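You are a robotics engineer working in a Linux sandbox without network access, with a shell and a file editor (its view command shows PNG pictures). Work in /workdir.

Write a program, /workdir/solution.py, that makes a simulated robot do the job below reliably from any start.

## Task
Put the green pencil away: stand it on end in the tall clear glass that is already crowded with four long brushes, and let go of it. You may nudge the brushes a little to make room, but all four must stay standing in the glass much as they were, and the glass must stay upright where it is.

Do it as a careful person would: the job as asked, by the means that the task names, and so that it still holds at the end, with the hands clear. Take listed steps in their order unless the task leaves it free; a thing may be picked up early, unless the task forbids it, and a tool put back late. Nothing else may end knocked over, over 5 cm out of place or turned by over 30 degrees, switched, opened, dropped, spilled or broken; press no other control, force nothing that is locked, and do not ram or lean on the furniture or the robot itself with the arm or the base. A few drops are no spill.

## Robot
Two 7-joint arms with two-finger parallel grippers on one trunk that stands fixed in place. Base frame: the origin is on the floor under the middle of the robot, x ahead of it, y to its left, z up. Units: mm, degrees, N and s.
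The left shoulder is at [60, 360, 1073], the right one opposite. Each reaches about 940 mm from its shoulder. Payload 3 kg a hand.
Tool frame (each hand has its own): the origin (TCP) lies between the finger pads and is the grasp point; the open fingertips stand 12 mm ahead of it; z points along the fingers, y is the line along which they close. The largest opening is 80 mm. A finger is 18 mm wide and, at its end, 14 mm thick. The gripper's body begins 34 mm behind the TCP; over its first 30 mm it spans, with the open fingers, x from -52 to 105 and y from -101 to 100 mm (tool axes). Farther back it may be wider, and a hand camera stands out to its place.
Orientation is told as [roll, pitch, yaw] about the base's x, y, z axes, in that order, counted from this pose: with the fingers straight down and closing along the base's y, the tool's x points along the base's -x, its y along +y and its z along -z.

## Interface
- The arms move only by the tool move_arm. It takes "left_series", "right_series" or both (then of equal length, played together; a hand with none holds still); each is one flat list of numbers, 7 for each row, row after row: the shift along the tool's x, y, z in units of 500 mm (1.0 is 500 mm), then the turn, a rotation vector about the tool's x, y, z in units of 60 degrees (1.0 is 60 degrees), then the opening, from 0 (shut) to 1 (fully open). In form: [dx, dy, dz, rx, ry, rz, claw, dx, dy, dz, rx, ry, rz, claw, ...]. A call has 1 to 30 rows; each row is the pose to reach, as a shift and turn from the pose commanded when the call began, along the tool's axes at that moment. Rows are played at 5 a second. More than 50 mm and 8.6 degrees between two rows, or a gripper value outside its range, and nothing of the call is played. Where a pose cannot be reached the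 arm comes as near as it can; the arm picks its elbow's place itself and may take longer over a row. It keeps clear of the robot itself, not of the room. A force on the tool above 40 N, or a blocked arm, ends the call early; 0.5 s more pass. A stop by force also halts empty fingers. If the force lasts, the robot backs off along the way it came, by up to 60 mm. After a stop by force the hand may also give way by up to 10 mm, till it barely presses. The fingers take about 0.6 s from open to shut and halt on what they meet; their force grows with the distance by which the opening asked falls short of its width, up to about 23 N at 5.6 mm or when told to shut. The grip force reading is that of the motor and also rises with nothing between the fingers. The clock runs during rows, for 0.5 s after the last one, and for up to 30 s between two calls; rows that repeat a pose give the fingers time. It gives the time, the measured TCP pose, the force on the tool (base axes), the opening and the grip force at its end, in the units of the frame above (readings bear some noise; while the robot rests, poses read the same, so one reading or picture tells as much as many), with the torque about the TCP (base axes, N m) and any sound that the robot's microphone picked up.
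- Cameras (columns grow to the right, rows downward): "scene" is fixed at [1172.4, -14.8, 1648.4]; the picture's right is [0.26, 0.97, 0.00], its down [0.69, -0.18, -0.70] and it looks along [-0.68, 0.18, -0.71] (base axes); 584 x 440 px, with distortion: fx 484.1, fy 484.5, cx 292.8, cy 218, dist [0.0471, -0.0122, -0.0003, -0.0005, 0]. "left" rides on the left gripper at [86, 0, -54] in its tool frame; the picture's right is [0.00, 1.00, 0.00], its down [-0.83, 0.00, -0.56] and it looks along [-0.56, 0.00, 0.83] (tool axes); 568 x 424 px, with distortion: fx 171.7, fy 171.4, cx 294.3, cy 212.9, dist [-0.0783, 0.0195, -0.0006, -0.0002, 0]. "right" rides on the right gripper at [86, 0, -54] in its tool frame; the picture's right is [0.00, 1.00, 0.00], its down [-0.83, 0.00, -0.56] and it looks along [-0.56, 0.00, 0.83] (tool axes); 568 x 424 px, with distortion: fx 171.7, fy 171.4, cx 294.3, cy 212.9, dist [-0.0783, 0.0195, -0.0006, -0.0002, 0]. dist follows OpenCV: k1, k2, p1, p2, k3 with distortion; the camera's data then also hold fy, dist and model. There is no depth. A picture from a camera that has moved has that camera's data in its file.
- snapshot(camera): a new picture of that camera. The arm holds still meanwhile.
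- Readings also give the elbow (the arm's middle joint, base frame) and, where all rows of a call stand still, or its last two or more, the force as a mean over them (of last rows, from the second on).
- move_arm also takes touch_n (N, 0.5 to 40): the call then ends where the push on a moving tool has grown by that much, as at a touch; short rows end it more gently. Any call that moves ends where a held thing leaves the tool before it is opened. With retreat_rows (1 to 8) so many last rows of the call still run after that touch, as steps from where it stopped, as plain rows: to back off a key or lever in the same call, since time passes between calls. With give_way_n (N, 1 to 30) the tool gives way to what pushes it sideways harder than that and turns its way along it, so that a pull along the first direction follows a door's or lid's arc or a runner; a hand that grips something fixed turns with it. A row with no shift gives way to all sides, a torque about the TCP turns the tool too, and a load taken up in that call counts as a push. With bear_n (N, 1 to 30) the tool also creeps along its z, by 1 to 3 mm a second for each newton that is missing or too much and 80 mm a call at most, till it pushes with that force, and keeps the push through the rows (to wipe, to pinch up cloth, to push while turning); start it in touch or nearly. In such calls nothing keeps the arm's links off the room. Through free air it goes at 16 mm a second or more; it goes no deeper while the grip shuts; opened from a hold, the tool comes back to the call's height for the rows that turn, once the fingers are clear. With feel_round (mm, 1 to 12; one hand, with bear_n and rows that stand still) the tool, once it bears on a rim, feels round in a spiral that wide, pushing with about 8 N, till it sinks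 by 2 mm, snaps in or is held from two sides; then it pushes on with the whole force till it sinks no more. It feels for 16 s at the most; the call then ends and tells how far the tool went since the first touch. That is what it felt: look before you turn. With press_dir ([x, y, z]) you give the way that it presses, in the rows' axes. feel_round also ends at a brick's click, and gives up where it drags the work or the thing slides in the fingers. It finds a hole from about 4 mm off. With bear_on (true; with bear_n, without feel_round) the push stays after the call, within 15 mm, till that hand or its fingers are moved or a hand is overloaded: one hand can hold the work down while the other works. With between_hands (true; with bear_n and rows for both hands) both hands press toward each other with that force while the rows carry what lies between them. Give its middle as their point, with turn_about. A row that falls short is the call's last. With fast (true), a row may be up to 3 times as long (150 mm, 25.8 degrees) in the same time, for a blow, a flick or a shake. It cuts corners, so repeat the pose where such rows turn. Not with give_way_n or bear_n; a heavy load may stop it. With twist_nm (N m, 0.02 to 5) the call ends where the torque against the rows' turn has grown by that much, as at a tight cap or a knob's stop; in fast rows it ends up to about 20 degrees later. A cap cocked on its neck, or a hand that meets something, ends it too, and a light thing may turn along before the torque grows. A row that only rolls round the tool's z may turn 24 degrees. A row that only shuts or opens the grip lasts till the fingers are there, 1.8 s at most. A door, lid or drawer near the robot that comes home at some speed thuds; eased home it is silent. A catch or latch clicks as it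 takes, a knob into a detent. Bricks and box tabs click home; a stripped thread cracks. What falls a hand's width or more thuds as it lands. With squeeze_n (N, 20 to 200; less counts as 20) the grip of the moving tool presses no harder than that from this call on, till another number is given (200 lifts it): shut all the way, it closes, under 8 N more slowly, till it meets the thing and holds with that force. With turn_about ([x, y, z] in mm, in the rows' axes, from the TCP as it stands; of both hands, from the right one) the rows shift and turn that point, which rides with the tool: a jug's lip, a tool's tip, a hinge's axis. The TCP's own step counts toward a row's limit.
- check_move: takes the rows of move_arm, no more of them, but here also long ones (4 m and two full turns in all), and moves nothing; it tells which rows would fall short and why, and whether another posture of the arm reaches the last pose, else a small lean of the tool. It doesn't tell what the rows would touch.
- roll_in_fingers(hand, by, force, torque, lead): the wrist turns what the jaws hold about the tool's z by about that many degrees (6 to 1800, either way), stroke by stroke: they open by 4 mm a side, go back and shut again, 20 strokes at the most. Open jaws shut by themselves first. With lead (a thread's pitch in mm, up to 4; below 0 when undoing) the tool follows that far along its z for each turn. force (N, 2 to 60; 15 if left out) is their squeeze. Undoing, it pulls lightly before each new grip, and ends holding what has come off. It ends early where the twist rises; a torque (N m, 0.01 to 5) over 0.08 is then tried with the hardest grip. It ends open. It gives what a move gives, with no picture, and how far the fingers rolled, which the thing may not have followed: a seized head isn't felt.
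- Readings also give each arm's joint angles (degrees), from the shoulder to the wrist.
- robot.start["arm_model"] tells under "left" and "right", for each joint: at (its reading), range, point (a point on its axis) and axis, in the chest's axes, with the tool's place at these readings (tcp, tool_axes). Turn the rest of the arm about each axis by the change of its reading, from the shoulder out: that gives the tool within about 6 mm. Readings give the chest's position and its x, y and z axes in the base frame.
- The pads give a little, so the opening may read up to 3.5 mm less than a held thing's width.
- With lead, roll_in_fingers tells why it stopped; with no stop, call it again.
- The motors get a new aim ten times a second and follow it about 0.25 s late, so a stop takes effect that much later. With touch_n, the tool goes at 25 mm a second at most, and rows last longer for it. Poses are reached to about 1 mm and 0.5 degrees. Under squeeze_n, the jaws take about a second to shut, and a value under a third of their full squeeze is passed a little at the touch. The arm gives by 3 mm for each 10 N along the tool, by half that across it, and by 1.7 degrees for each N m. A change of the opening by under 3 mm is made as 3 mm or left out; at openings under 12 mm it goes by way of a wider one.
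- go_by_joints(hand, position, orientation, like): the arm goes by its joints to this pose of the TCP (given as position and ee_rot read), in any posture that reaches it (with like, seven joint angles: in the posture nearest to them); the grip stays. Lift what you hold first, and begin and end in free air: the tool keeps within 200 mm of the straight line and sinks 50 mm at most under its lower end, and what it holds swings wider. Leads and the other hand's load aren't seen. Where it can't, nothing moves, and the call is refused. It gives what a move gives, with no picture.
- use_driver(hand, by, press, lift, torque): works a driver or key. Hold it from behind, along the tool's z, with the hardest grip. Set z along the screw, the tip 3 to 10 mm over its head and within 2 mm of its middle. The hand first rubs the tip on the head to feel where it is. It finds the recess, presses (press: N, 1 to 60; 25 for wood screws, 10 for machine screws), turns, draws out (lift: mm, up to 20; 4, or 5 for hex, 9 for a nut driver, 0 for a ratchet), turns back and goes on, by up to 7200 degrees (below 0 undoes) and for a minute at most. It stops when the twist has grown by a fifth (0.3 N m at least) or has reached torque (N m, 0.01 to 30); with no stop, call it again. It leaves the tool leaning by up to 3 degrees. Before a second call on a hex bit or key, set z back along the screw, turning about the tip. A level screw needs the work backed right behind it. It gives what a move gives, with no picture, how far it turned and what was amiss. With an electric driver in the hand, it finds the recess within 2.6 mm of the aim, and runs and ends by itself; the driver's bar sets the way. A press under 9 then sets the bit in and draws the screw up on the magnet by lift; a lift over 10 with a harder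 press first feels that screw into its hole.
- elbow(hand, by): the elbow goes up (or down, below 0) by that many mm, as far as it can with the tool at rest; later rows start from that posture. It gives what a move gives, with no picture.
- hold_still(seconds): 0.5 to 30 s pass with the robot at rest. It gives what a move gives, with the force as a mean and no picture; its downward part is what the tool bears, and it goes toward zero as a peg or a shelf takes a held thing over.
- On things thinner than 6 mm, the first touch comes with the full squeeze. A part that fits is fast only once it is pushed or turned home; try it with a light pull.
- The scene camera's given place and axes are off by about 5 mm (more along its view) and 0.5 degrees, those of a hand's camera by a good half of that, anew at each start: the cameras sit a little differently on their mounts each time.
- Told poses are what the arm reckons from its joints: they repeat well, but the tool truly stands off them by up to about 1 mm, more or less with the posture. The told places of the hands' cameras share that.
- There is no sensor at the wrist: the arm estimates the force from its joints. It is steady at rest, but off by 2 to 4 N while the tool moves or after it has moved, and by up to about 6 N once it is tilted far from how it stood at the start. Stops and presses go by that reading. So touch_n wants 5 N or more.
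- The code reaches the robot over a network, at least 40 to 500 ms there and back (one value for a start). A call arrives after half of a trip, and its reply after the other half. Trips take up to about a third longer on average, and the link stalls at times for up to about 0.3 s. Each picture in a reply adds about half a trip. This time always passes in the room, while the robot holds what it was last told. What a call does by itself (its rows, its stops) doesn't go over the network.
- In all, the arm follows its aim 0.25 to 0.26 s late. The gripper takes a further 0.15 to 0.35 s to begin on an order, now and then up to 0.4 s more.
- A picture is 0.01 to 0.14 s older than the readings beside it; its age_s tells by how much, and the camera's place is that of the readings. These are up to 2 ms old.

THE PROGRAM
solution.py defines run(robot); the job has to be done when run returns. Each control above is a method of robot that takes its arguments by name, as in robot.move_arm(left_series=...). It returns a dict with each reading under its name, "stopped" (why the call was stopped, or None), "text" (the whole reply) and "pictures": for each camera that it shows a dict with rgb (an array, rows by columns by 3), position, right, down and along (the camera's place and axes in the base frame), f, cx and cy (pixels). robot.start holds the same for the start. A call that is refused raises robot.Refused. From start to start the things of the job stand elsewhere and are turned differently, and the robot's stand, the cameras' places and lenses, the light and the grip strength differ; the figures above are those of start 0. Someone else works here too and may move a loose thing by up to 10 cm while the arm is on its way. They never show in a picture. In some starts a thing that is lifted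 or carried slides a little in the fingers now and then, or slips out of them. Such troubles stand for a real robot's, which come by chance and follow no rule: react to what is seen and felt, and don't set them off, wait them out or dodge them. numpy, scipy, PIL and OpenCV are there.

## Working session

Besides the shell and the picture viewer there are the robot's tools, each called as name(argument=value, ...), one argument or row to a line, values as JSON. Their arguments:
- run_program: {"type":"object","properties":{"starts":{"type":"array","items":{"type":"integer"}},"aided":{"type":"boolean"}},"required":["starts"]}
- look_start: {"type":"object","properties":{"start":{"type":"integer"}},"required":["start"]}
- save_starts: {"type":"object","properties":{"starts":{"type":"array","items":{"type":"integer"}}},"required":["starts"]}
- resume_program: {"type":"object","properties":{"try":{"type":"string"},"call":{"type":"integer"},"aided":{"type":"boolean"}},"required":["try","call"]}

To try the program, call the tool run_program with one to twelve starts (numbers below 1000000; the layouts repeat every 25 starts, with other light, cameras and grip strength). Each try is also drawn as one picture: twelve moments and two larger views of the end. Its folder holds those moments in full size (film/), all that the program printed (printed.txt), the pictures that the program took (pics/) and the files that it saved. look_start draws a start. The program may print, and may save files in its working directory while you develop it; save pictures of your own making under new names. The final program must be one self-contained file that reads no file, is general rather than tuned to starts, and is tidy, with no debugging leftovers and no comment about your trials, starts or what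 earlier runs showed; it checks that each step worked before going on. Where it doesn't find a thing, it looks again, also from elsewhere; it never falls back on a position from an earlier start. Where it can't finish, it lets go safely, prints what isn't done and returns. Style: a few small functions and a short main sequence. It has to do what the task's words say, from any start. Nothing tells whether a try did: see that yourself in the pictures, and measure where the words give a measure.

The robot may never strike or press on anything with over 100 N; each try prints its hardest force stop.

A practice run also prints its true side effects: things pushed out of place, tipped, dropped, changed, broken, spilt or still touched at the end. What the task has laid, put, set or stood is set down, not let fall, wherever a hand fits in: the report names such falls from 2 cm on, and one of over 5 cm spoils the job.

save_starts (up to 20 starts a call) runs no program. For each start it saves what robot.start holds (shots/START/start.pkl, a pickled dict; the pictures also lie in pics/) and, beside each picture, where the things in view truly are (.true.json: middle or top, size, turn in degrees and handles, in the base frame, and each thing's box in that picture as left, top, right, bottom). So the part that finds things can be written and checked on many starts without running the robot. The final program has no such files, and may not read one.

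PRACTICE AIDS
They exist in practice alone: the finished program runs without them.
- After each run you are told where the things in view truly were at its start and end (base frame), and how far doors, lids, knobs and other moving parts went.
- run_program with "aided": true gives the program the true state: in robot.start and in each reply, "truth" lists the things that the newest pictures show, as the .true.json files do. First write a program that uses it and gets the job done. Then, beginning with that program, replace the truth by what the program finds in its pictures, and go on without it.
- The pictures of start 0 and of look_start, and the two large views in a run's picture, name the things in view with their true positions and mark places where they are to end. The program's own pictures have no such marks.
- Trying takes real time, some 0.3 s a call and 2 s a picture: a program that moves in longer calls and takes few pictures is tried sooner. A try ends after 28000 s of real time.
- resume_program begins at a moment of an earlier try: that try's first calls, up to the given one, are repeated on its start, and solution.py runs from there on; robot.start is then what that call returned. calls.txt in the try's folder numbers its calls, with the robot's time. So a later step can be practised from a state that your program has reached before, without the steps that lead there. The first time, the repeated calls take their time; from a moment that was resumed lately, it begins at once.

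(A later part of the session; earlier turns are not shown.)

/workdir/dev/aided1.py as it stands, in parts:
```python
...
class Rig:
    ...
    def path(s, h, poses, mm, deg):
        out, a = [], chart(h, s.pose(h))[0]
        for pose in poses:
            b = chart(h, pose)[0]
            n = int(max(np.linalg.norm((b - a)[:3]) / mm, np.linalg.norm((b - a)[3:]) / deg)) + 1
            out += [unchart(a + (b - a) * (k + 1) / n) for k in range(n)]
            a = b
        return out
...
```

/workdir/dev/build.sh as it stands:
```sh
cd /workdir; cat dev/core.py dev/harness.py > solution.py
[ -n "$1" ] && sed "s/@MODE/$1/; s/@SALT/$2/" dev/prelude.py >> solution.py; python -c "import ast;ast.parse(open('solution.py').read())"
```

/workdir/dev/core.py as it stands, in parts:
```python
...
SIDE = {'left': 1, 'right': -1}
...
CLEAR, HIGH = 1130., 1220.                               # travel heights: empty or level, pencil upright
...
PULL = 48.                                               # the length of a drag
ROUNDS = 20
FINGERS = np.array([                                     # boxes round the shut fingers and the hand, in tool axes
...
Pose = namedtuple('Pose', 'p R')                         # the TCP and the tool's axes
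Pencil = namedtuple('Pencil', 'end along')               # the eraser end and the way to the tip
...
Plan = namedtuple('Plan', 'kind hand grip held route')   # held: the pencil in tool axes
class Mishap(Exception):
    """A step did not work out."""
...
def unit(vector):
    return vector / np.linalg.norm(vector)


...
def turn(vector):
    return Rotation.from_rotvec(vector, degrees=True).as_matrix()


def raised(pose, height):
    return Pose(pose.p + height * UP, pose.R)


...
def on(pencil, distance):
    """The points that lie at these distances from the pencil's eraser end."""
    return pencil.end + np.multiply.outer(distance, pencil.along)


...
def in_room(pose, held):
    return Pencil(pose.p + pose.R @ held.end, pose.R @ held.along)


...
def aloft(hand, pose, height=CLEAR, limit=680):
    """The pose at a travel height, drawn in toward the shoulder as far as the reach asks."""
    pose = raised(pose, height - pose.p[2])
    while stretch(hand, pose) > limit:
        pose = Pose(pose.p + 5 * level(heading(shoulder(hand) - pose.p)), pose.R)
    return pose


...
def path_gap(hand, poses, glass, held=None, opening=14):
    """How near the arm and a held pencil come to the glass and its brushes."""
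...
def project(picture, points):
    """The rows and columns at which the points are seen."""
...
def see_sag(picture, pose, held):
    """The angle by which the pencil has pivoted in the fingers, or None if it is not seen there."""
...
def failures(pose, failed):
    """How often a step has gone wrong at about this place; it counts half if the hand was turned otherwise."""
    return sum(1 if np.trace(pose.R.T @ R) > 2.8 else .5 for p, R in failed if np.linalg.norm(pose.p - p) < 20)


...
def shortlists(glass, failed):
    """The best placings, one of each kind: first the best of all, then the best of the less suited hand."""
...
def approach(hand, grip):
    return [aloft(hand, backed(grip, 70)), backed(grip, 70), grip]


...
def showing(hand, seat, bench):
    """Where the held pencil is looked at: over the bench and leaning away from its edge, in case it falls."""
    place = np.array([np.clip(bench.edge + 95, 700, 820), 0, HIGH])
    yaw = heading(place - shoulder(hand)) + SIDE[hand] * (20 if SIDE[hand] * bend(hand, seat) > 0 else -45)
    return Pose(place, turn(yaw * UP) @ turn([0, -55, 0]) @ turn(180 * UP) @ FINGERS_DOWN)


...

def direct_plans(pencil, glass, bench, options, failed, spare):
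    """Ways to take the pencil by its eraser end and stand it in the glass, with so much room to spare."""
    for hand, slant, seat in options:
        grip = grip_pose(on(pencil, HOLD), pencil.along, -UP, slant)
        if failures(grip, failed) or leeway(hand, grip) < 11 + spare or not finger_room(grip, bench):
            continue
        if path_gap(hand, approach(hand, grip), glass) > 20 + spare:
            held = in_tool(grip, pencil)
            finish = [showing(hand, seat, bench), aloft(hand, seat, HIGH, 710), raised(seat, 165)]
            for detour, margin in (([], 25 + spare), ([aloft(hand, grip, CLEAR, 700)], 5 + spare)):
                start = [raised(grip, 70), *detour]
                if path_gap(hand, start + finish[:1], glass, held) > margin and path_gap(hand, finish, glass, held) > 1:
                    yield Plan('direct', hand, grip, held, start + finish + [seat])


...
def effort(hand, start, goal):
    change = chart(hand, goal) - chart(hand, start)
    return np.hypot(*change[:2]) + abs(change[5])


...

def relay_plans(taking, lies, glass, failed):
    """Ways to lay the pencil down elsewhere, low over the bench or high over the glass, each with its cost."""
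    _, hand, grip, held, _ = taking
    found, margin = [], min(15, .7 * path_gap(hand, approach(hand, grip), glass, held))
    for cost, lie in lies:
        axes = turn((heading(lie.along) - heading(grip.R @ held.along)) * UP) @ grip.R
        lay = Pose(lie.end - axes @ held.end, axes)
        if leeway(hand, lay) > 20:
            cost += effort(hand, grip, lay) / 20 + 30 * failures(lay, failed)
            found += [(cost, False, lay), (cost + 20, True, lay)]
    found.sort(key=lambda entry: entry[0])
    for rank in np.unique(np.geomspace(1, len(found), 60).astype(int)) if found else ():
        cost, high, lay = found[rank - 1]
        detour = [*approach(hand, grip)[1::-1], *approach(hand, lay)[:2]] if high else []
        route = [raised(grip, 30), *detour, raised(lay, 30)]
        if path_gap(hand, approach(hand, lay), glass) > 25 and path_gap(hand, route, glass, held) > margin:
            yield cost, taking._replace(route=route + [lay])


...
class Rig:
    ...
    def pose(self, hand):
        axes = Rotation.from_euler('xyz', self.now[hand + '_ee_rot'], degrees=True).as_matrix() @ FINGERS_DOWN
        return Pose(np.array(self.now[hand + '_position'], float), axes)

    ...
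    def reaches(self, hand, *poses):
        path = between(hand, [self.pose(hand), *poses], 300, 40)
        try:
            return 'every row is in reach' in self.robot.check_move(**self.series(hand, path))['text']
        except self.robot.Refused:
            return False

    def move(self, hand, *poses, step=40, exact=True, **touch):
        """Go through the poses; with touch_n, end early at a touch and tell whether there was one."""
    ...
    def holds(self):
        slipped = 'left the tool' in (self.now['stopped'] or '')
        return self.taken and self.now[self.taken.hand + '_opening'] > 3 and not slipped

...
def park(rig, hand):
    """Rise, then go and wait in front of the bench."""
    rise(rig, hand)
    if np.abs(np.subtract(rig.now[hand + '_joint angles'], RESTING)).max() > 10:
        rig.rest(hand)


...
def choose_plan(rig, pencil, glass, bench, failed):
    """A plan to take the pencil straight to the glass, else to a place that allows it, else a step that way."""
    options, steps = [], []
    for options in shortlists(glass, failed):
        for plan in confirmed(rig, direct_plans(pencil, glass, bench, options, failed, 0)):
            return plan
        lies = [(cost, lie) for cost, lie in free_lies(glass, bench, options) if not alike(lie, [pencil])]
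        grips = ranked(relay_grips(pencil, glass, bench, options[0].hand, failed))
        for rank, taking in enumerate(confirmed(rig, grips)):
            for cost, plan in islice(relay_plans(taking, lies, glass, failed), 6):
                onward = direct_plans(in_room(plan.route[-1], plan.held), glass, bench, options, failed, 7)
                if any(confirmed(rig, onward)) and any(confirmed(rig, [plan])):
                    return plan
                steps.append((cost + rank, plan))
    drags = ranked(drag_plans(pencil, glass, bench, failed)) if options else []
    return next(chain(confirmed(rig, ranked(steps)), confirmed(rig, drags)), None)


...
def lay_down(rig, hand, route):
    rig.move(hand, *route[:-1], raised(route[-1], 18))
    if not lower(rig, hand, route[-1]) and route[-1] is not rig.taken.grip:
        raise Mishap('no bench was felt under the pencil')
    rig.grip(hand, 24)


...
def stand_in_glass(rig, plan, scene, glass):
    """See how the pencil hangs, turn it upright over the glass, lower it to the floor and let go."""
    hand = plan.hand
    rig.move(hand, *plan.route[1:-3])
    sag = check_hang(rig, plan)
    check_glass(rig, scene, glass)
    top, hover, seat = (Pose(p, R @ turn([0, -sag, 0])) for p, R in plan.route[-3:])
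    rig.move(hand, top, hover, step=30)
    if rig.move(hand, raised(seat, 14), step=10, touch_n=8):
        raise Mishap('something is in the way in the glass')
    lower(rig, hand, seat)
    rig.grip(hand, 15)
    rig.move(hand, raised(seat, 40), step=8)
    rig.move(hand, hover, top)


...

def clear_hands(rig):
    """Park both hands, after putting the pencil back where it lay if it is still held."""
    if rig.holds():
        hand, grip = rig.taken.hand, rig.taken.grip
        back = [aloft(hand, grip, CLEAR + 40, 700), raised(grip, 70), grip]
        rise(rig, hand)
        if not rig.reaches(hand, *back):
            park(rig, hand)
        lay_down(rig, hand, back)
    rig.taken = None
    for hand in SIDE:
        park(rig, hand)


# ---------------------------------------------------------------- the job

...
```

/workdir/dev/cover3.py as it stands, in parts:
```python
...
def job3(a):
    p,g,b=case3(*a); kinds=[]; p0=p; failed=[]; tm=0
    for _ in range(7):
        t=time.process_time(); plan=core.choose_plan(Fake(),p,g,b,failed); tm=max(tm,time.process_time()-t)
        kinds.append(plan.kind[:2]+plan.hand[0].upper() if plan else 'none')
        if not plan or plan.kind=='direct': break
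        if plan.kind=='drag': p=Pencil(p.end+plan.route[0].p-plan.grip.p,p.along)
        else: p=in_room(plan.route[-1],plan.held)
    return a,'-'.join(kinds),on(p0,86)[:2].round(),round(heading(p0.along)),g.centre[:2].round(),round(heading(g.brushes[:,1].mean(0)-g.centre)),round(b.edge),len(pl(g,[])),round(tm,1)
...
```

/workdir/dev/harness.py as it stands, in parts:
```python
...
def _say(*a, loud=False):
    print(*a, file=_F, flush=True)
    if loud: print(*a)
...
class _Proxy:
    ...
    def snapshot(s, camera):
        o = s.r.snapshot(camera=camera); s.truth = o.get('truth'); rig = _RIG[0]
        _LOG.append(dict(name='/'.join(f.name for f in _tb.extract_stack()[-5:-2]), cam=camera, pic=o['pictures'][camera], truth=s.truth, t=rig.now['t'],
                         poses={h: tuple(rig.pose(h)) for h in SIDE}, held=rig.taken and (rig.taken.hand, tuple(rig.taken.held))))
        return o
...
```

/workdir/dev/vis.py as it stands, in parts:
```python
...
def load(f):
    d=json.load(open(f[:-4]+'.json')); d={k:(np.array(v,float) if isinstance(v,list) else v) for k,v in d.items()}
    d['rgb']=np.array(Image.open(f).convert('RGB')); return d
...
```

```bash
cd /workdir && cat > dev/slips2.py <<'E'
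import glob,re,sys,numpy as np
EDGE=[604,660,702,666,648,608,660,612,608,652,712,582,648,664,616,0,715]
for f in sorted(glob.glob('runs/0[123]*/trace.txt')):
    L=[l for l in open(f).read().splitlines() if not l.startswith('  check')]
    s=int(f.split('start')[1].split('/')[0])
    for i,l in enumerate(L):
        if 'left the tool' in l:
            m=re.match(r'(\w+) (left|right) \[([^\]]*)\]',l)
            pl=[x for x in L[:i] if x.startswith('choose_plan')]
            if not m or not pl: continue
            p=np.array(m[3].split(),float); plan=pl[-1].split()
            if plan[1]!='DIRECT': continue
            nxt=[x for x in L[i:] if x.startswith('find_pencil')]
            q=re.match(r'find_pencil \[([^\]]*)\] (-?\d+)',nxt[0]) if nxt else None
            e=EDGE[s%25] if s%25<len(EDGE) else 0
            was=re.match(r'find_pencil \[([^\]]*)\] (-?\d+)',[x for x in L[:i] if x.startswith('find_pencil')][-1])
            print(f.split('/')[1],m[1][:5],'edge',e,'from',np.array(was[1].split(),float).round().astype(int),was[2],[x for x in plan if re.fullmatch('n\d',x)],'tcp',p.round().astype(int), 'end',(np.array(q[1].split(),float).round().astype(int).tolist(),q[2]) if q else (nxt[0][:30] if nxt else None))
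E
python dev/slips2.py 2>/dev/null; cat runs/0[123]*/trace.txt | grep -c "choose_plan DIRECT"; grep -h "^see_sag" runs/0[123]*/trace.txt | sed 's/see_sag //; s/inhand.*sag//; s/\[.*//' | awk '{printf "%.1f/%s  ",$1,$2}'
```

```text
012_start25 stand edge 604 from [ 630 -141] -101 ['n7'] tcp [643 -70 867] end ([631, -138], '-100')
012_start28 stand edge 666 from [ 758 -168] -55 ['n7'] tcp [ 716 -109  864] end ([756, -167], '-55')
012_start28 lower edge 666 from [ 756 -168] -55 ['n7'] tcp [ 714 -108  832] end ([756, -169], '-55')
012_start28 stand edge 666 from [ 756 -169] -55 ['n7'] tcp [ 699  -97 1028] end ([732, -143], '-55')
012_start36 stand edge 582 from [774 -62] 50 ['n7'] tcp [ 702  -53 1179] end ([740, -5], '61')
012_start36 lay_d edge 582 from [740  -5] 61 ['n7'] tcp [701 -69 884] end ([735, -7], '61')
013_start28 pick_ edge 666 from [ 758 -168] -55 ['n7'] tcp [ 717 -108  872] end ([756, -164], '-57')
013_start28 stand edge 666 from [ 792 -219] -57 ['n7'] tcp [ 728  -92 1191] end find_pencil None [19.2s]
014_start26 stand edge 660 from [750 -92] 116 [] tcp [ 800 -156 1207] end ([753, -232], '53')
014_start28 stand edge 666 from [ 794 -225] -55 [] tcp [ 767 -166  934] end ([839, -171], '2')
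014_start28 stand edge 666 from [ 839 -171] 2 [] tcp [ 719    1 1220] end find_pencil None [19.3s]
014_start31 stand edge 660 from [724 -50] -90 ['n7'] tcp [ 746  103 1220] end ([706, 166], '-67')
014_start31 stand edge 660 from [706 166] -67 ['n7'] tcp [678 233 892] end ([697, 180], '-67')
014_start35 stand edge 712 from [775 -50] -75 [] tcp [ 800  -81 1069] end find_pencil None [14.3s]
015_start26 stand edge 660 from [775 402] 60 ['n6'] tcp [ 800   -1 1220] end ([893, -13], '175')
015_start27 stand edge 702 from [776 -51] -75 ['n5'] tcp [ 775   12 1021] end ([776, -51], '-107')
015_start27 stand edge 702 from [776 -48] -75 ['n5'] tcp [ 788   74 1220] end ([894, 92], '-162')
015_start28 stand edge 666 from [ 757 -168] -55 ['n5'] tcp [729 -92 931] end ([775, -150], '-41')
015_start28 stand edge 666 from [ 775 -150] -41 ['n5'] tcp [ 799    2 1220] end ([879, -138], '119')
015_start28 stand edge 666 from [752 -50] -90 ['n5'] tcp [ 796    1 1197] end ([786, -196], '-96')
015_start31 stand edge 660 from [724 -50] -90 ['n6'] tcp [ 763   12 1181] end ([843, -14], '11')
015_start36 pick_ edge 582 from [774 -62] 50 ['n5'] tcp [ 727 -117  870] end ([772, -65], '49')
016_start52 stand edge 702 from [775 -48] -90 ['n5'] tcp [785  18 973] end ([788, 15], '-101')
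016_start52 stand edge 702 from [775 -51] -90 ['n5'] tcp [781  18 936] end ([773, -53], '-98')
016_start52 pick_ edge 702 from [773 -53] -98 ['n5'] tcp [783  18 883] end ([773, -37], '-98')
016_start52 pick_ edge 702 from [773 -37] -98 ['n5'] tcp [784  35 882] end ([772, -34], '-98')
017_start57 pick_ edge 612 from [799  48] 46 ['n5'] tcp [749  -3 882] end ([796, 44], '45')
019_start83 pick_ edge 608 from [750  52] -120 ['n5'] tcp [786 114 860] end ([752, 51], '-120')
019_start83 stand edge 608 from [752  51] -120 ['n5'] tcp [ 717    1 1216] end ([859, 22], '-173')
020_start25 pick_ edge 604 from [699 200] -90 ['n5'] tcp [698 272 874] end ([698, 206], '-90')
020_start25 pick_ edge 604 from [698 206] -90 ['n5'] tcp [697 279 863] end ([697, 206], '-89')
020_start36 stand edge 582 from [680 -58] 50 ['n5'] tcp [ 683  -44 1087] end ([697, -62], '70')
025_start89 carry edge 616 from [725 498] 75 ['n6'] tcp [706 429 863] end ([726, 496], '75')
025_start89 carry edge 616 from [726 498] 75 ['n6'] tcp [706 429 882] end ([724, 491], '74')
026_start100 stand edge 604 from [ 631 -140] -101 ['n5'] tcp [ 715    0 1219] end ([723, -83], '88')
026_start100 carry edge 604 from [724 301] 75 ['n5'] tcp [705 231 882] end ([716, 280], '75')
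026_start102 carry edge 702 from [774 -50] -90 ['n5'] tcp [774  21 869] end ([774, -47], '-90')
027_start100 carry edge 604 from [726 299] 75 ['n5'] tcp [706 230 882] end ([719, 284], '75')
028_start109 carry edge 652 from [ 727 -300] -75 ['n5'] tcp [ 708 -230  882] end ([723, -290], '-76')
028_start109 carry edge 652 from [ 723 -290] -76 ['n5'] tcp [ 706 -220  882] end ([722, -285], '-76')
028_start111 carry edge 582 from [774 -62] 50 ['n5'] tcp [ 726 -116  884] end ([762, -73], '50')
028_start111 carry edge 582 from [692 -50] 51 ['n5'] tcp [ 647 -106  883] end ([684, -60], '51')
031_start66 stand edge 715 from [774 149] 75 ['n5'] tcp [ 776   52 1000] end ([772, 64], '77')
032_start29 carry edge 648 from [ 799 -251] -75 ['n5'] tcp [ 780 -182  882] end ([796, -245], '-75')
032_start29 carry edge 648 from [ 796 -245] -75 ['n5'] tcp [ 777 -175  863] end ([795, -243], '-76')
146
1.4/0.6  1.8/0.2  11.7/5.1  0.0/5.0  9.1/5.0  5.5/0.1  5.5/0.2  0.0/0.6  8.4/-0.1  0.0/1.1  12.1/0.1  11.1/-0.1  6.9/2.0  7.3/2.1  3.5/2.3  4.2/0.2  0.0/8.1  4.8/-0.1  9.9/-0.1  10.7/0.0  11.5/0.2  5.3/-0.4  0.0/-0.0  2.8/-0.0  0.0/0.6  5.5/-0.1  0.0/0.2  4.8/-0.3  12.7/1.0  15.0/0.5  8.9/0.5  3.2/0.8  5.2/0.5  0.0/3.4  -12.0/0.3  0.0/3.7  6.4/0.5  0.0/2.4  8.3/0.4  10.6/4.5  0.0/3.8  0.0/4.0  4.9/0.3  5.0/-0.5  4.0/-0.1  1.0/-0.9  0.6/0.2  3.3/4.4  0.7/0.6  2.7/2.6  0.6/-0.5  0.3/1.4  3.4/3.2  0.8/0.1  7.4/7.4  0.0/-0.3  0.2/0.7  1.9/3.0  1.5/1.1  4.5/5.5  0.6/1.0  -0.5/0.3  0.7/0.4  0.0/0.5  -0.1/0.2  0.1/-0.1  0.1/0.4  1.7/2.7  3.1/3.0  -0.3/-0.3  -0.6/0.3  2.7/3.7  0.0/1.1  -0.5/0.1  0.1/0.5  -1.4/-0.1  2.7/3.5  9.0/8.9  3.5/4.5  -0.6/-1.1  4.4/5.9  0.9/1.0  5.5/7.0  0.2/-0.0  0.1/0.2  -0.4/0.4  0.0/1.2  1.1/2.3  2.9/3.4  2.0/-1.6  -0.3/-0.0  2.4/2.4  -0.6/0.6  0.3/0.4  0.1/0.8  -0.3/-0.2  2.9/3.0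  -0.0/0.9  -0.5/0.4  1.9/2.5  -0.1/0.9  -0.3/0.9  0.0/1.3  -0.2/-0.0  0.5/1.6  0.1/0.8  -0.5/0.3  -0.2/0.7  0.1/0.3  0.3/1.1  5.5/6.1  5.3/6.5  2.2/2.9  0.3/1.4  4.4/4.6  2.6/2.9  -0.5/1.0  0.1/0.2  0.2/0.3  -0.2/-0.3  10.3/14.6  4.4/4.0  
```

```bash
cd /workdir && cat > solution.py <<'E'
import numpy as np
def run(robot):
    s = robot.start
    print({k: s[k] for k in ('t', 'left_position', 'left_ee_rot', 'left_opening', 'left_finger_force', 'stopped') if k in s})
    r = robot.snapshot(camera='scene')
    print([t for t in r['truth'] if t['name'] == 'pencil'])
E
```

```text
(no output)
```

resume_program(
  try="033_start300",
  call=47,
  aided=true,
)

```text
start 300: the program ran to its end; ended at 131 s after 1 calls; force stops 0; side effects: pencil is still touched; picture: runs/035_start300/film.png
truly, at the start (base frame, mm): pencil middle [631.0, -140.0, 804.0], turned -101.0 degrees; tall glass middle [641.0, 468.0, 875.0], turned -169.0 degrees; art brush middle [623.0, 458.0, 926.0], turned -151.0 degrees; art brush middle [631.0, 449.0, 926.0], turned -119.0 degrees; art brush middle [648.0, 447.0, 926.0], turned -71.0 degrees; art brush middle [657.0, 456.0, 924.0], turned -75.0 degrees
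truly, at the end (base frame, mm): pencil middle [716.0, 0.0, 1143.0], turned 106.0 degrees; tall glass middle [641.0, 468.0, 875.0], turned -169.0 degrees; art brush middle [623.0, 458.0, 926.0], turned -151.0 degrees; art brush middle [631.0, 449.0, 926.0], turned -119.0 degrees; art brush middle [648.0, 447.0, 926.0], turned -71.0 degrees; art brush middle [657.0, 456.0, 924.0], turned -75.0 degrees; eraser middle [750.0, -83.0, 806.0], turned -90.0 degrees
{'t': 130.4, 'left_position': [716.5, -0.1, 1219.6], 'left_ee_rot': [-0.4, 54.8, 106.0], 'left_opening': 6.4, 'left_finger_force': 40.8, 'stopped': None}
[{'name': 'pencil', 'centre': [717.0, 0.0, 1143.0], 'size': [172.0, 8.0, 8.0], 'yaw': 106.0, 'tilt': 87, 'foot_top_z': [1057.0, 1228.0]}]
```

resume_program(
  try="033_start304",
  call=75,
  aided=true,
)

```text
start 304: the program ran to its end; ended at 206 s after 1 calls; force stops 0; side effects: pencil on the floor; pencil was dropped, not set down; picture: runs/036_start304/film.png
truly, at the start (base frame, mm): pencil middle [766.0, -39.0, 804.0], turned -124.0 degrees; tall glass middle [772.0, 92.0, 875.0], turned 114.0 degrees; art brush middle [758.0, 107.0, 926.0], turned 133.0 degrees; art brush middle [751.0, 98.0, 926.0], turned 164.0 degrees; art brush middle [753.0, 80.0, 926.0], turned -148.0 degrees; art brush middle [764.0, 73.0, 924.0], turned -151.0 degrees
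truly, at the end (base frame, mm): pencil middle [172.0, 177.0, 16.0], turned 130.0 degrees; tall glass middle [772.0, 92.0, 875.0], turned 114.0 degrees; art brush middle [758.0, 107.0, 926.0], turned 133.0 degrees; art brush middle [751.0, 98.0, 926.0], turned 164.0 degrees; art brush middle [753.0, 80.0, 926.0], turned -148.0 degrees; art brush middle [764.0, 73.0, 924.0], turned -151.0 degrees; eraser middle [914.0, -250.0, 806.0], turned -90.0 degrees
{'t': 205.6, 'left_position': [702.2, -57.8, 1130.1], 'left_ee_rot': [-0.3, -10.7, -72.2], 'left_opening': 0.0, 'left_finger_force': 26.0, 'stopped': 'stopped in row 8 (left hand): the held thing left the tool; the commanded pose is now the measured one'}
[{'name': 'pencil', 'centre': [212.0, 169.0, 51.0], 'size': [172.0, 8.0, 8.0], 'yaw': 116.0, 'tilt': 106, 'foot_top_z': [42.0, 61.0]}]
```

```bash
cd /workdir && python - <<'E'
import glob,re,collections
rows=collections.defaultdict(list); C=collections.Counter()
for f in sorted(glob.glob('runs/0[23]*/trace.txt')+glob.glob('runs/01[6-9]*/trace.txt')):
    L=[l for l in open(f).read().splitlines() if not l.startswith('  check')]
    for i,l in enumerate(L):
        if l.startswith('choose_plan') and len(l.split())>4:
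            w=l.split(); C[w[1],[x for x in w if re.fullmatch(r'n\d',x)][0] if re.search(r' n\d ',l) else '']+=1
            if w[1]!='DIRECT': continue
            seg=[]
            for x in L[i+1:]:
                if x.startswith('choose_plan'): break
                seg.append(x)
            g=[x for x in seg if x.startswith('grip 0')]
            s=[(re.search(r'open ([\d.]+)',x)[1],re.search(r'sag (-?[\d.]+)',x)[1]) for x in seg if re.match('carry_out|pick_up|stand_in|lower',x) and ' sag ' in x and 'left the tool' not in x]
            if g and len(s)>1: rows[f.split('/')[1]].append((g[0].split()[2],'sl'+w[4],s[0][0],[b for a,b in s]))
print(C)
for k,v in rows.items():
    for r in v: print(k,r[0],r[2],r[1],*r[3])
E
```

```text
Counter({('DIRECT', 'n5'): 63, ('RELAY', 'n3'): 62, ('DIRECT', 'n6'): 29, ('RELAY', 'n7'): 10, ('DRAG', 'n1'): 2})
016_start52 6.7 6.7 sl0 0.3 0.4 0.1 0.7 -0.0
016_start55 6.8 6.8 sl0 0.1 0.3 0.4 0.1 -0.2
016_start60 6.7 6.7 sl0 0.5 0.9 2.0 1.4 1.4
017_start57 6.8 6.8 sl10 0.6 2.6 2.5 2.6 2.0
017_start58 6.4 6.4 sl0 -0.1 3.5 3.7 4.2 4.0
017_start61 6.7 6.7 sl10 -0.9 0.0 -0.4 -0.4 -0.6
018_start38 6.6 6.6 sl0 -0.2 0.2 -0.1 -0.0 -0.0
018_start51 6.7 6.7 sl0 0.8 3.9 3.7 3.7 3.5
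018_start54 6.5 6.5 sl10 0.4 0.9 0.7 0.9 0.8
018_start56 6.8 6.8 sl10 0.8 0.2 0.3 0.3 -0.5
018_start64 6.6 6.6 sl10 0.8 0.6 0.7 0.9 0.5
019_start76 6.5 6.5 sl10 0.5 -0.0 0.5 0.1 0.1
019_start78 6.7 6.7 sl10 0.4 3.4 3.9 4.2 3.5
019_start81 6.6 6.6 sl0 3.6 9.5 8.9 8.8 8.2
019_start83 6.6 6.6 sl10 1.3 4.2 4.4 3.6 4.0
020_start25 6.5 6.5 sl0 0.0 -1.3 -0.9 -1.1 -0.4
020_start29 6.7 6.7 sl0 0.3 5.7 5.4 5.6 5.2
020_start35 6.5 6.5 sl20 0.1 0.9 0.2 0.9 0.4
020_start36 7.0 7.0 sl0 1.0 7.2 7.0 6.7 6.5
020_start37 6.7 6.7 sl20 0.1 0.1 -0.3 -0.9 -0.7
021_start62 6.5 6.5 sl20 0.0 0.3 0.6 0.4 0.3
023_start62 6.5 6.5 sl20 0.0 -0.1 -0.0 -0.2 -0.3
025_start79 6.7 6.7 sl0 0.3 1.0 1.0 1.6 1.6
025_start84 6.8 6.8 sl0 0.8 2.6 2.7 2.3 2.2
025_start86 6.7 6.7 sl0 2.8 2.9 2.9 3.1 3.0
025_start89 7.0 7.0 sl20 -3.1 -1.4
025_start89 6.6 6.6 sl0 0.2 0.1 2.0 1.9 1.8
026_start100 6.7 6.7 sl0 0.4 2.5 2.2 2.9 2.7
026_start101 6.6 6.6 sl0 0.1 0.0 0.1 -0.0 -0.2
026_start102 6.8 6.8 sl0 0.6 0.3 2.4 2.6 2.1
026_start103 6.7 6.7 sl20 1.0 0.7 0.8 0.7 0.9
026_start104 6.6 6.6 sl10 0.5 -0.2 0.1 -0.4 -0.4
026_start105 6.6 6.6 sl0 0.1 -0.3 3.3 3.6 3.0
026_start106 6.8 6.8 sl0 1.0 0.6 0.9 0.7 0.2
026_start107 6.7 6.7 sl10 -0.3 -0.2 0.2 0.6 0.5
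027_start100 6.7 6.7 sl0 0.5 2.2 2.6 2.2 2.3
028_start108 6.6 6.6 sl0 1.1 0.8 0.4 0.2 0.3
028_start109 6.5 6.5 sl0 0.5 0.8 1.1 1.0 1.0
028_start110 6.6 6.6 sl20 0.5 1.4 1.0 1.5 0.8
028_start111 6.9 6.9 sl10 0.6 0.2 -0.1 0.4 0.2
028_start112 6.8 6.8 sl0 0.6 1.1 1.1 0.6 0.3
028_start113 6.6 6.6 sl0 0.4 1.0 1.5 1.3 1.3
028_start114 6.7 6.7 sl20 0.5 0.4 0.2 0.3 0.1
028_start125 6.8 6.8 sl0 -0.1 0.5 0.5 0.5 0.5
031_start16 6.6 6.6 sl10 -0.2 -0.2 -0.1 0.4 -0.2
031_start22 6.8 6.8 sl10 0.2 0.4 0.8 0.4 0.8
031_start41 6.6 6.6 sl10 0.6 5.7 6.5 6.3 6.5
031_start66 6.8 6.8 sl10 0.3 6.4 6.8 6.4 6.4
032_start29 6.7 6.7 sl10 0.4 2.7 2.3 2.4 2.7
032_start44 6.8 6.8 sl0 0.9 1.2 0.6 0.9 0.5
032_start46 6.8 6.8 sl10 0.2 4.6 4.1 4.1 4.4
032_start48 6.5 6.5 sl20 1.7 2.6 3.2 3.4 2.6
032_start49 6.7 6.7 sl0 0.9 0.9 0.9 1.0 1.1
032_start55 6.8 6.8 sl10 0.1 0.3 0.1 0.4 0.4
032_start59 6.6 6.6 sl10 0.4 0.6 0.8 0.6 1.1
032_start91 6.7 6.7 sl10 0.2 -0.4 -0.4 -0.9 -0.8
034_start300 6.4 6.4 sl0 10.6 14.5 14.7 14.8 14.3
034_start304 6.7 6.7 sl10 -0.4 3.6 4.5 4.1 4.3
```

```bash
cd /workdir && cat > dev/sag300.py <<'E'
import sys,pickle,glob; sys.path.insert(0,'dev')
from core import *
np.set_printoptions(suppress=True,precision=2,linewidth=200)
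ims=[]
for f in ['runs/034_start300/log.pkl','runs/034_start304/log.pkl']:
  for l in pickle.load(open(f,'rb')):
    if 'check_hang' in l['name']:
        hand,held=l['held']; held=Pencil(*held); pose=Pose(*l['poses'][hand]); pic=l['pic']
        t=[x for x in l['truth'] if x['name']=='pencil'][0]; print(t,held,pose.p)
        view=unit(on(in_room(pose,held),100)-pic['position']); print('view in tool',view@pose.R,'sag',see_sag(pic,pose,held))
        im=cv2.resize(pic['rgb'][...,::-1],None,fx=4,fy=4,interpolation=cv2.INTER_CUBIC)
        for a,c in ((0,(255,0,0)),(10,(0,0,255)),(15,(255,0,255))):
            for r,cc in project(pic,on(in_room(Pose(pose.p,pose.R@turn([0,a,0])),held),np.arange(0,173,24.5))).T: cv2.circle(im,(int(cc*4+2),int(r*4+2)),2,c,-1)
        r,c=(project(pic,on(in_room(pose,held),86))*4).astype(int); ims.append(im[r-300:r+300,c-300:c+300])
cv2.imwrite('dev/out.png',np.hstack(ims))
E
python dev/sag300.py
```

```text
{'name': 'pencil', 'centre': [710.0, 17.0, 1148.0], 'size': [172.0, 8.0, 8.0], 'yaw': 105.0, 'tilt': 65, 'foot_top_z': [1069.0, 1228.0]} Pencil(end=array([14.,  0.,  8.]), along=array([-1.,  0.,  0.])) [ 714.8   -0.8 1219.9]
view in tool [-0.44 -0.78 -0.45] sag 10.291089559535136
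{'name': 'pencil', 'centre': [755.0, 17.0, 1148.0], 'size': [172.0, 8.0, 8.0], 'yaw': 107.0, 'tilt': 71, 'foot_top_z': [1066.0, 1230.0]} Pencil(end=array([15.42, -0.  ,  6.81]), along=array([-0.98,  0.  ,  0.17])) [ 759.6   -0.7 1219.7]
view in tool [-0.42 -0.81 -0.41] sag 4.407593248454261
```

View /workdir/dev/out.png

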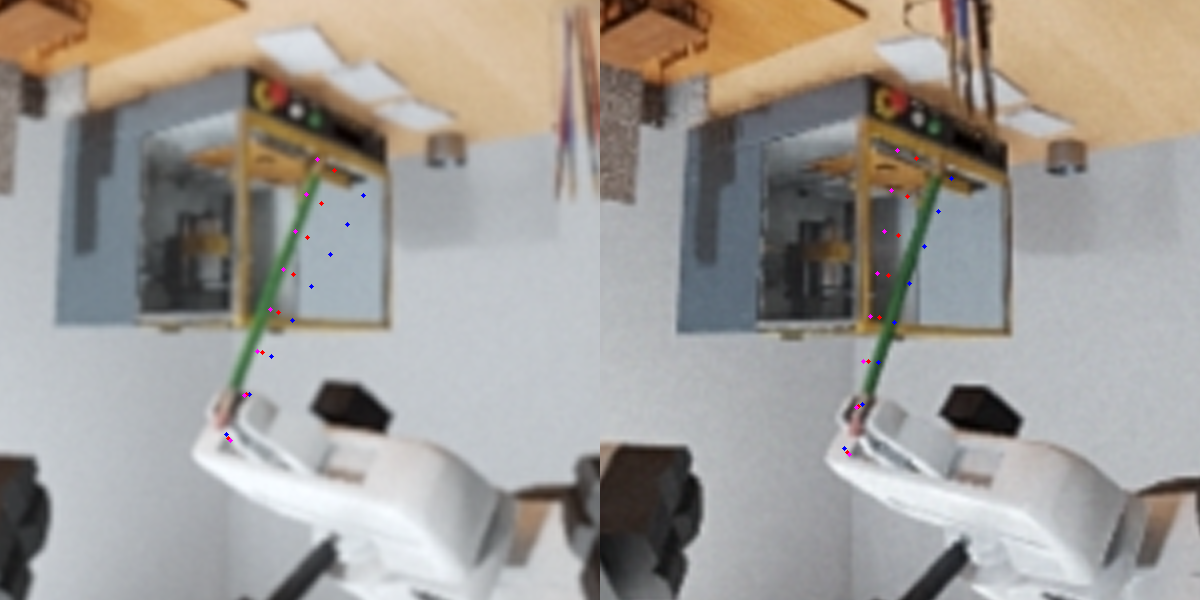

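```bash
cd /workdir && python - <<'E'
s=open('dev/core.py').read()
def rep(a,b):
    global s
    assert s.count(a)==1,a
    s=s.replace(a,b)
rep("""            finish = [showing(hand, seat, bench), aloft(hand, seat, HIGH, 710), raised(seat, 165)]
            for detour, margin in (([], 25 + spare), ([aloft(hand, grip, CLEAR, 700)], 5 + spare)):
                start = [raised(grip, 70), *detour]
                if path_gap(hand, start + finish[:1], glass, held) > margin and path_gap(hand, finish, glass, held) > 1:
                    yield Plan('direct', hand, grip, held, start + finish + [seat])
""","""            route = [raised(grip, 70), showing(hand, seat, bench), aloft(hand, seat, HIGH, 710), raised(seat, 165)]
            if path_gap(hand, route[:2], glass, held) > 25 + spare and path_gap(hand, route[1:], glass, held) > 1:
                yield Plan('direct', hand, grip, held, route + [seat])
""")
rep("def relay_plans(taking, lies, glass, failed):","def relay_plans(taking, lies, glass, failed, high):")
rep("""            cost += effort(hand, grip, lay) / 20 + 30 * failures(lay, failed)
            found += [(cost, False, lay), (cost + 20, True, lay)]
""","""            found.append((cost + effort(hand, grip, lay) / 20 + 30 * failures(lay, failed) + 20 * high, lay))
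""")
rep("        cost, high, lay = found[rank - 1]\n","        cost, lay = found[rank - 1]\n")
rep("    for options in shortlists(glass, failed):\n","    for high, options in product((False, True), shortlists(glass, failed)):\n")
rep("relay_plans(taking, lies, glass, failed), 6)","relay_plans(taking, lies, glass, failed, high), 6)")
rep("""    rig.move(hand, *plan.route[1:-3])
""","""    rig.move(hand, plan.route[1])
""")
rep("""    top, hover, seat = (Pose(p, R @ turn([0, -sag, 0])) for p, R in plan.route[-3:])
""","""    top, hover, seat = plan.route[2:] = [Pose(p, R @ turn([0, -sag, 0])) for p, R in plan.route[2:]]
""")
a=s.index('def clear_hands'); b=s.index('# ---------------------------------------------------------------- the job')
s=s[:a]+'''def put_back(rig, plan):
    """Carry the pencil back the way it came, which leads over the bench, and lay it where it lay."""
    nearest = np.argmin([np.linalg.norm(pose.p - rig.pose(plan.hand).p) for pose in plan.route[:-1]])
    back = [*plan.route[nearest::-1], plan.grip]
    if not rig.reaches(plan.hand, *back):
        park(rig, plan.hand)
        back = approach(plan.hand, plan.grip)
    lay_down(rig, plan.hand, back)


def clear_hands(rig):
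    if rig.holds():
        put_back(rig, rig.taken)
    rig.taken = None
    for hand in SIDE:
        park(rig, hand)


'''+s[b:]
rep("ROUNDS = 20","ROUNDS = 30")
open('dev/core.py','w').write(s)
c=open('dev/cover3.py').read()
c=c.replace("kinds.append(plan.kind[:2]+plan.hand[0].upper() if plan else 'none')","kinds.append(('hi' if len(plan.route)==7 else plan.kind[:2])+plan.hand[0].upper() if plan else 'none')")
open('dev/cover3.py','w').write(c)
E
awk 'length>120' dev/core.py; time python dev/cover3.py 100 far any
```

```text
far Counter({'re-di': 48, 'di': 27, 'dr-re-di': 6, 'dr-di': 4, 'hi-di': 3, 'dr-dr-re-di': 3, 're-re-di': 2, 're-hi-di': 2, 'dr-dr-re-re-re-re-re': 1, 'dr-dr-di': 1, 'dr-hi-di': 1, 'none': 1, 're-re-hi-di': 1}) time [ 1.7   8.01 17.4 ]
   (6, 'far') drR-drR-reR-diR [ 889. -148.] 146 [874. -61.] 158 707 107 5.6
   (8, 'far') drL-drL-reL-reL-reL-reL-reL [894. 201.] -104 [852. -53.] 168 726 78 12.5
   (24, 'far') drL-drL-reL-diR [895. 163.] 83 [ 898. -137.] 32 726 1009 3.5
   (41, 'far') none [880. 240.] 80 [915. 121.] 170 725 0 0.7
   (69, 'far') drL-drL-reL-diL [916. 218.] -106 [850.  64.] 57 700 1287 4.2
   (75, 'far') reR-reR-hiL-diL [ 873. -103.] -98 [879.  68.] -134 707 394 17.4
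Still running in the background as job /tmp/bash_jobs.1000/dddc776ff786 (pid 9594).
```

```bash
tail -n 8 /tmp/bash_jobs.1000/dddc776ff786/stdout; cd /workdir; sed -n '/^def stand_in_glass/,/^def verdict/p' dev/core.py
```

```text
   (24, 'far') drL-drL-reL-diR [895. 163.] 83 [ 898. -137.] 32 726 1009 3.5
   (41, 'far') none [880. 240.] 80 [915. 121.] 170 725 0 0.7
   (69, 'far') drL-drL-reL-diL [916. 218.] -106 [850.  64.] 57 700 1287 4.2
   (75, 'far') reR-reR-hiL-diL [ 873. -103.] -98 [879.  68.] -134 707 394 17.4
any Counter({'re-di': 57, 'di': 30, 'dr-re-di': 4, 'hi-di': 4, 're-re-di': 2, 'hi-re-re-re-re-re-re': 1, 'dr-dr-re-re-di': 1, 'none': 1}) time [ 1.7  12.18 64.5 ]
   (45, 'any') hiL-reL-reL-reL-reL-reL-reL [880.  43.] 126 [810. 268.] -86 708 909 33.2
   (51, 'any') drL-drL-reL-reL-diR [869.   7.] -147 [ 776. -110.] 140 697 593 4.3
   (98, 'any') none [850. 377.] -60 [778. 408.] -96 660 984 3.5
def stand_in_glass(rig, plan, scene, glass):
    """See how the pencil hangs, turn it upright over the glass, lower it to the floor and let go."""
    hand = plan.hand
    rig.move(hand, plan.route[1])
    sag = check_hang(rig, plan)
    check_glass(rig, scene, glass)
    top, hover, seat = plan.route[2:] = [Pose(p, R @ turn([0, -sag, 0])) for p, R in plan.route[2:]]
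    rig.move(hand, top, hover, step=30)
    if rig.move(hand, raised(seat, 14), step=10, touch_n=8):
        raise Mishap('something is in the way in the glass')
    lower(rig, hand, seat)
    rig.grip(hand, 15)
    rig.move(hand, raised(seat, 40), step=8)
    rig.move(hand, hover, top)


def carry_out(rig, plan, scene, glass, failed):
    failed.append(plan.grip)                             # till the pencil is in the fingers
    if plan.kind == 'drag':
        return drag(rig, plan)
    pick_up(rig, plan)
    failed.pop()
    rig.move(plan.hand, plan.route[0], step=15)
    if plan.kind == 'relay':
        return lay_down(rig, plan.hand, plan.route[1:])
    return stand_in_glass(rig, plan, scene, glass)


def put_back(rig, plan):
    """Carry the pencil back the way it came, which leads over the bench, and lay it where it lay."""
    nearest = np.argmin([np.linalg.norm(pose.p - rig.pose(plan.hand).p) for pose in plan.route[:-1]])
    back = [*plan.route[nearest::-1], plan.grip]
    if not rig.reaches(plan.hand, *back):
        park(rig, plan.hand)
        back = approach(plan.hand, plan.grip)
    lay_down(rig, plan.hand, back)


def clear_hands(rig):
    if rig.holds():
        put_back(rig, rig.taken)
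    rig.taken = None
    for hand in SIDE:
        park(rig, hand)


# ---------------------------------------------------------------- the job

def verdict(first, glass):
```

```bash
cd /workdir && python - <<'E'
s=open('dev/core.py').read()
def rep(a,b):
    global s
    assert s.count(a)==1,a
    s=s.replace(a,b)
rep("""            route = [raised(grip, 70), showing(hand, seat, bench), aloft(hand, seat, HIGH, 710), raised(seat, 165)]
            if path_gap(hand, route[:2], glass, held) > 25 + spare and path_gap(hand, route[1:], glass, held) > 1:
                yield Plan('direct', hand, grip, held, route + [seat])
""","""            finish = [showing(hand, seat, bench), aloft(hand, seat, HIGH, 710), raised(seat, 165)]
            for detour, margin in (([], 25 + spare), ([aloft(hand, grip, CLEAR, 700)], 5 + spare))[:1 + high]:
                start = [raised(grip, 70), *detour]
                if path_gap(hand, start + finish[:1], glass, held) > margin and path_gap(hand, finish, glass, held) > 1:
                    yield Plan('direct', hand, grip, held, start + finish + [seat])
""")
rep("def direct_plans(pencil, glass, bench, options, failed, spare):","def direct_plans(pencil, glass, bench, options, failed, high, spare):")
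rep("""            found.append((cost + effort(hand, grip, lay) / 20 + 30 * failures(lay, failed) + 20 * high, lay))
""","""            cost += effort(hand, grip, lay) / 20 + 30 * failures(lay, failed)
            found += [(cost, False, lay), (cost + 20, True, lay)][:1 + high]
""")
rep("        cost, lay = found[rank - 1]\n","        cost, over, lay = found[rank - 1]\n")
rep("*approach(hand, lay)[:2]] if high else []","*approach(hand, lay)[:2]] if over else []")
rep("options, failed, 0)):","options, failed, high, 0)):")
rep("options, failed, 7)","options, failed, high, 7)")
rep('''    """A plan to take the pencil straight to the glass, else to a place that allows it, else a step that way."""
''','''    """A plan to take the pencil straight to the glass, else to a place that allows it, else a step that way.

    High detours come last: they lead along the bench's edge, over which a falling pencil may bounce.
    """
''')
rep("""    rig.move(hand, plan.route[1])
""","""    rig.move(hand, *plan.route[1:-3])
""")
rep("""    top, hover, seat = plan.route[2:] = [Pose(p, R @ turn([0, -sag, 0])) for p, R in plan.route[2:]]
""","""    top, hover, seat = plan.route[-3:] = [Pose(p, R @ turn([0, -sag, 0])) for p, R in plan.route[-3:]]
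""")
rep('''    """Carry the pencil back the way it came, which leads over the bench, and lay it where it lay."""''','''    """Carry the pencil back the way it came, if the arm can, and lay it where it lay."""''')
rep('''def clear_hands(rig):
''','''def clear_hands(rig):
    """Park both hands, after putting the pencil back if it is still held."""
''')
open('dev/core.py','w').write(s)
c=open('dev/cover3.py').read()
c=c.replace("('hi' if len(plan.route)==7 else plan.kind[:2])","('hi' if len(plan.route)==7 else 'di^' if len(plan.route)==6 else plan.kind[:2])")
open('dev/cover3.py','w').write(c)
E
awk 'length>120' dev/core.py; cp dev/core.py dev/core_v9.py; (python dev/cover3.py 100 any far > dev/m.txt 2>&1 &) ; sh dev/build.sh; cat >> solution.py <<'E'

_n = {'hang': 0, 'glass': 0}
_ch = check_hang
def check_hang(rig, plan):
    o = _ch(rig, plan); _n['hang'] += 1
    if _n['hang'] == 1: raise Mishap('TEST put back from showing')
    return o
_lw = lower
def lower(rig, hand, pose):
    if pose.p[2] > 900:
        _n['glass'] += 1
        if _n['glass'] == 1: raise Mishap('TEST put back from glass')
    return _lw(rig, hand, pose)
_pk2 = park
def park(rig, hand):
    if rig.holds() and hand == rig.taken.hand: _say('PARK WITH PENCIL', loud=True)
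    return _pk2(rig, hand)
E
```

```text
(no output)
```

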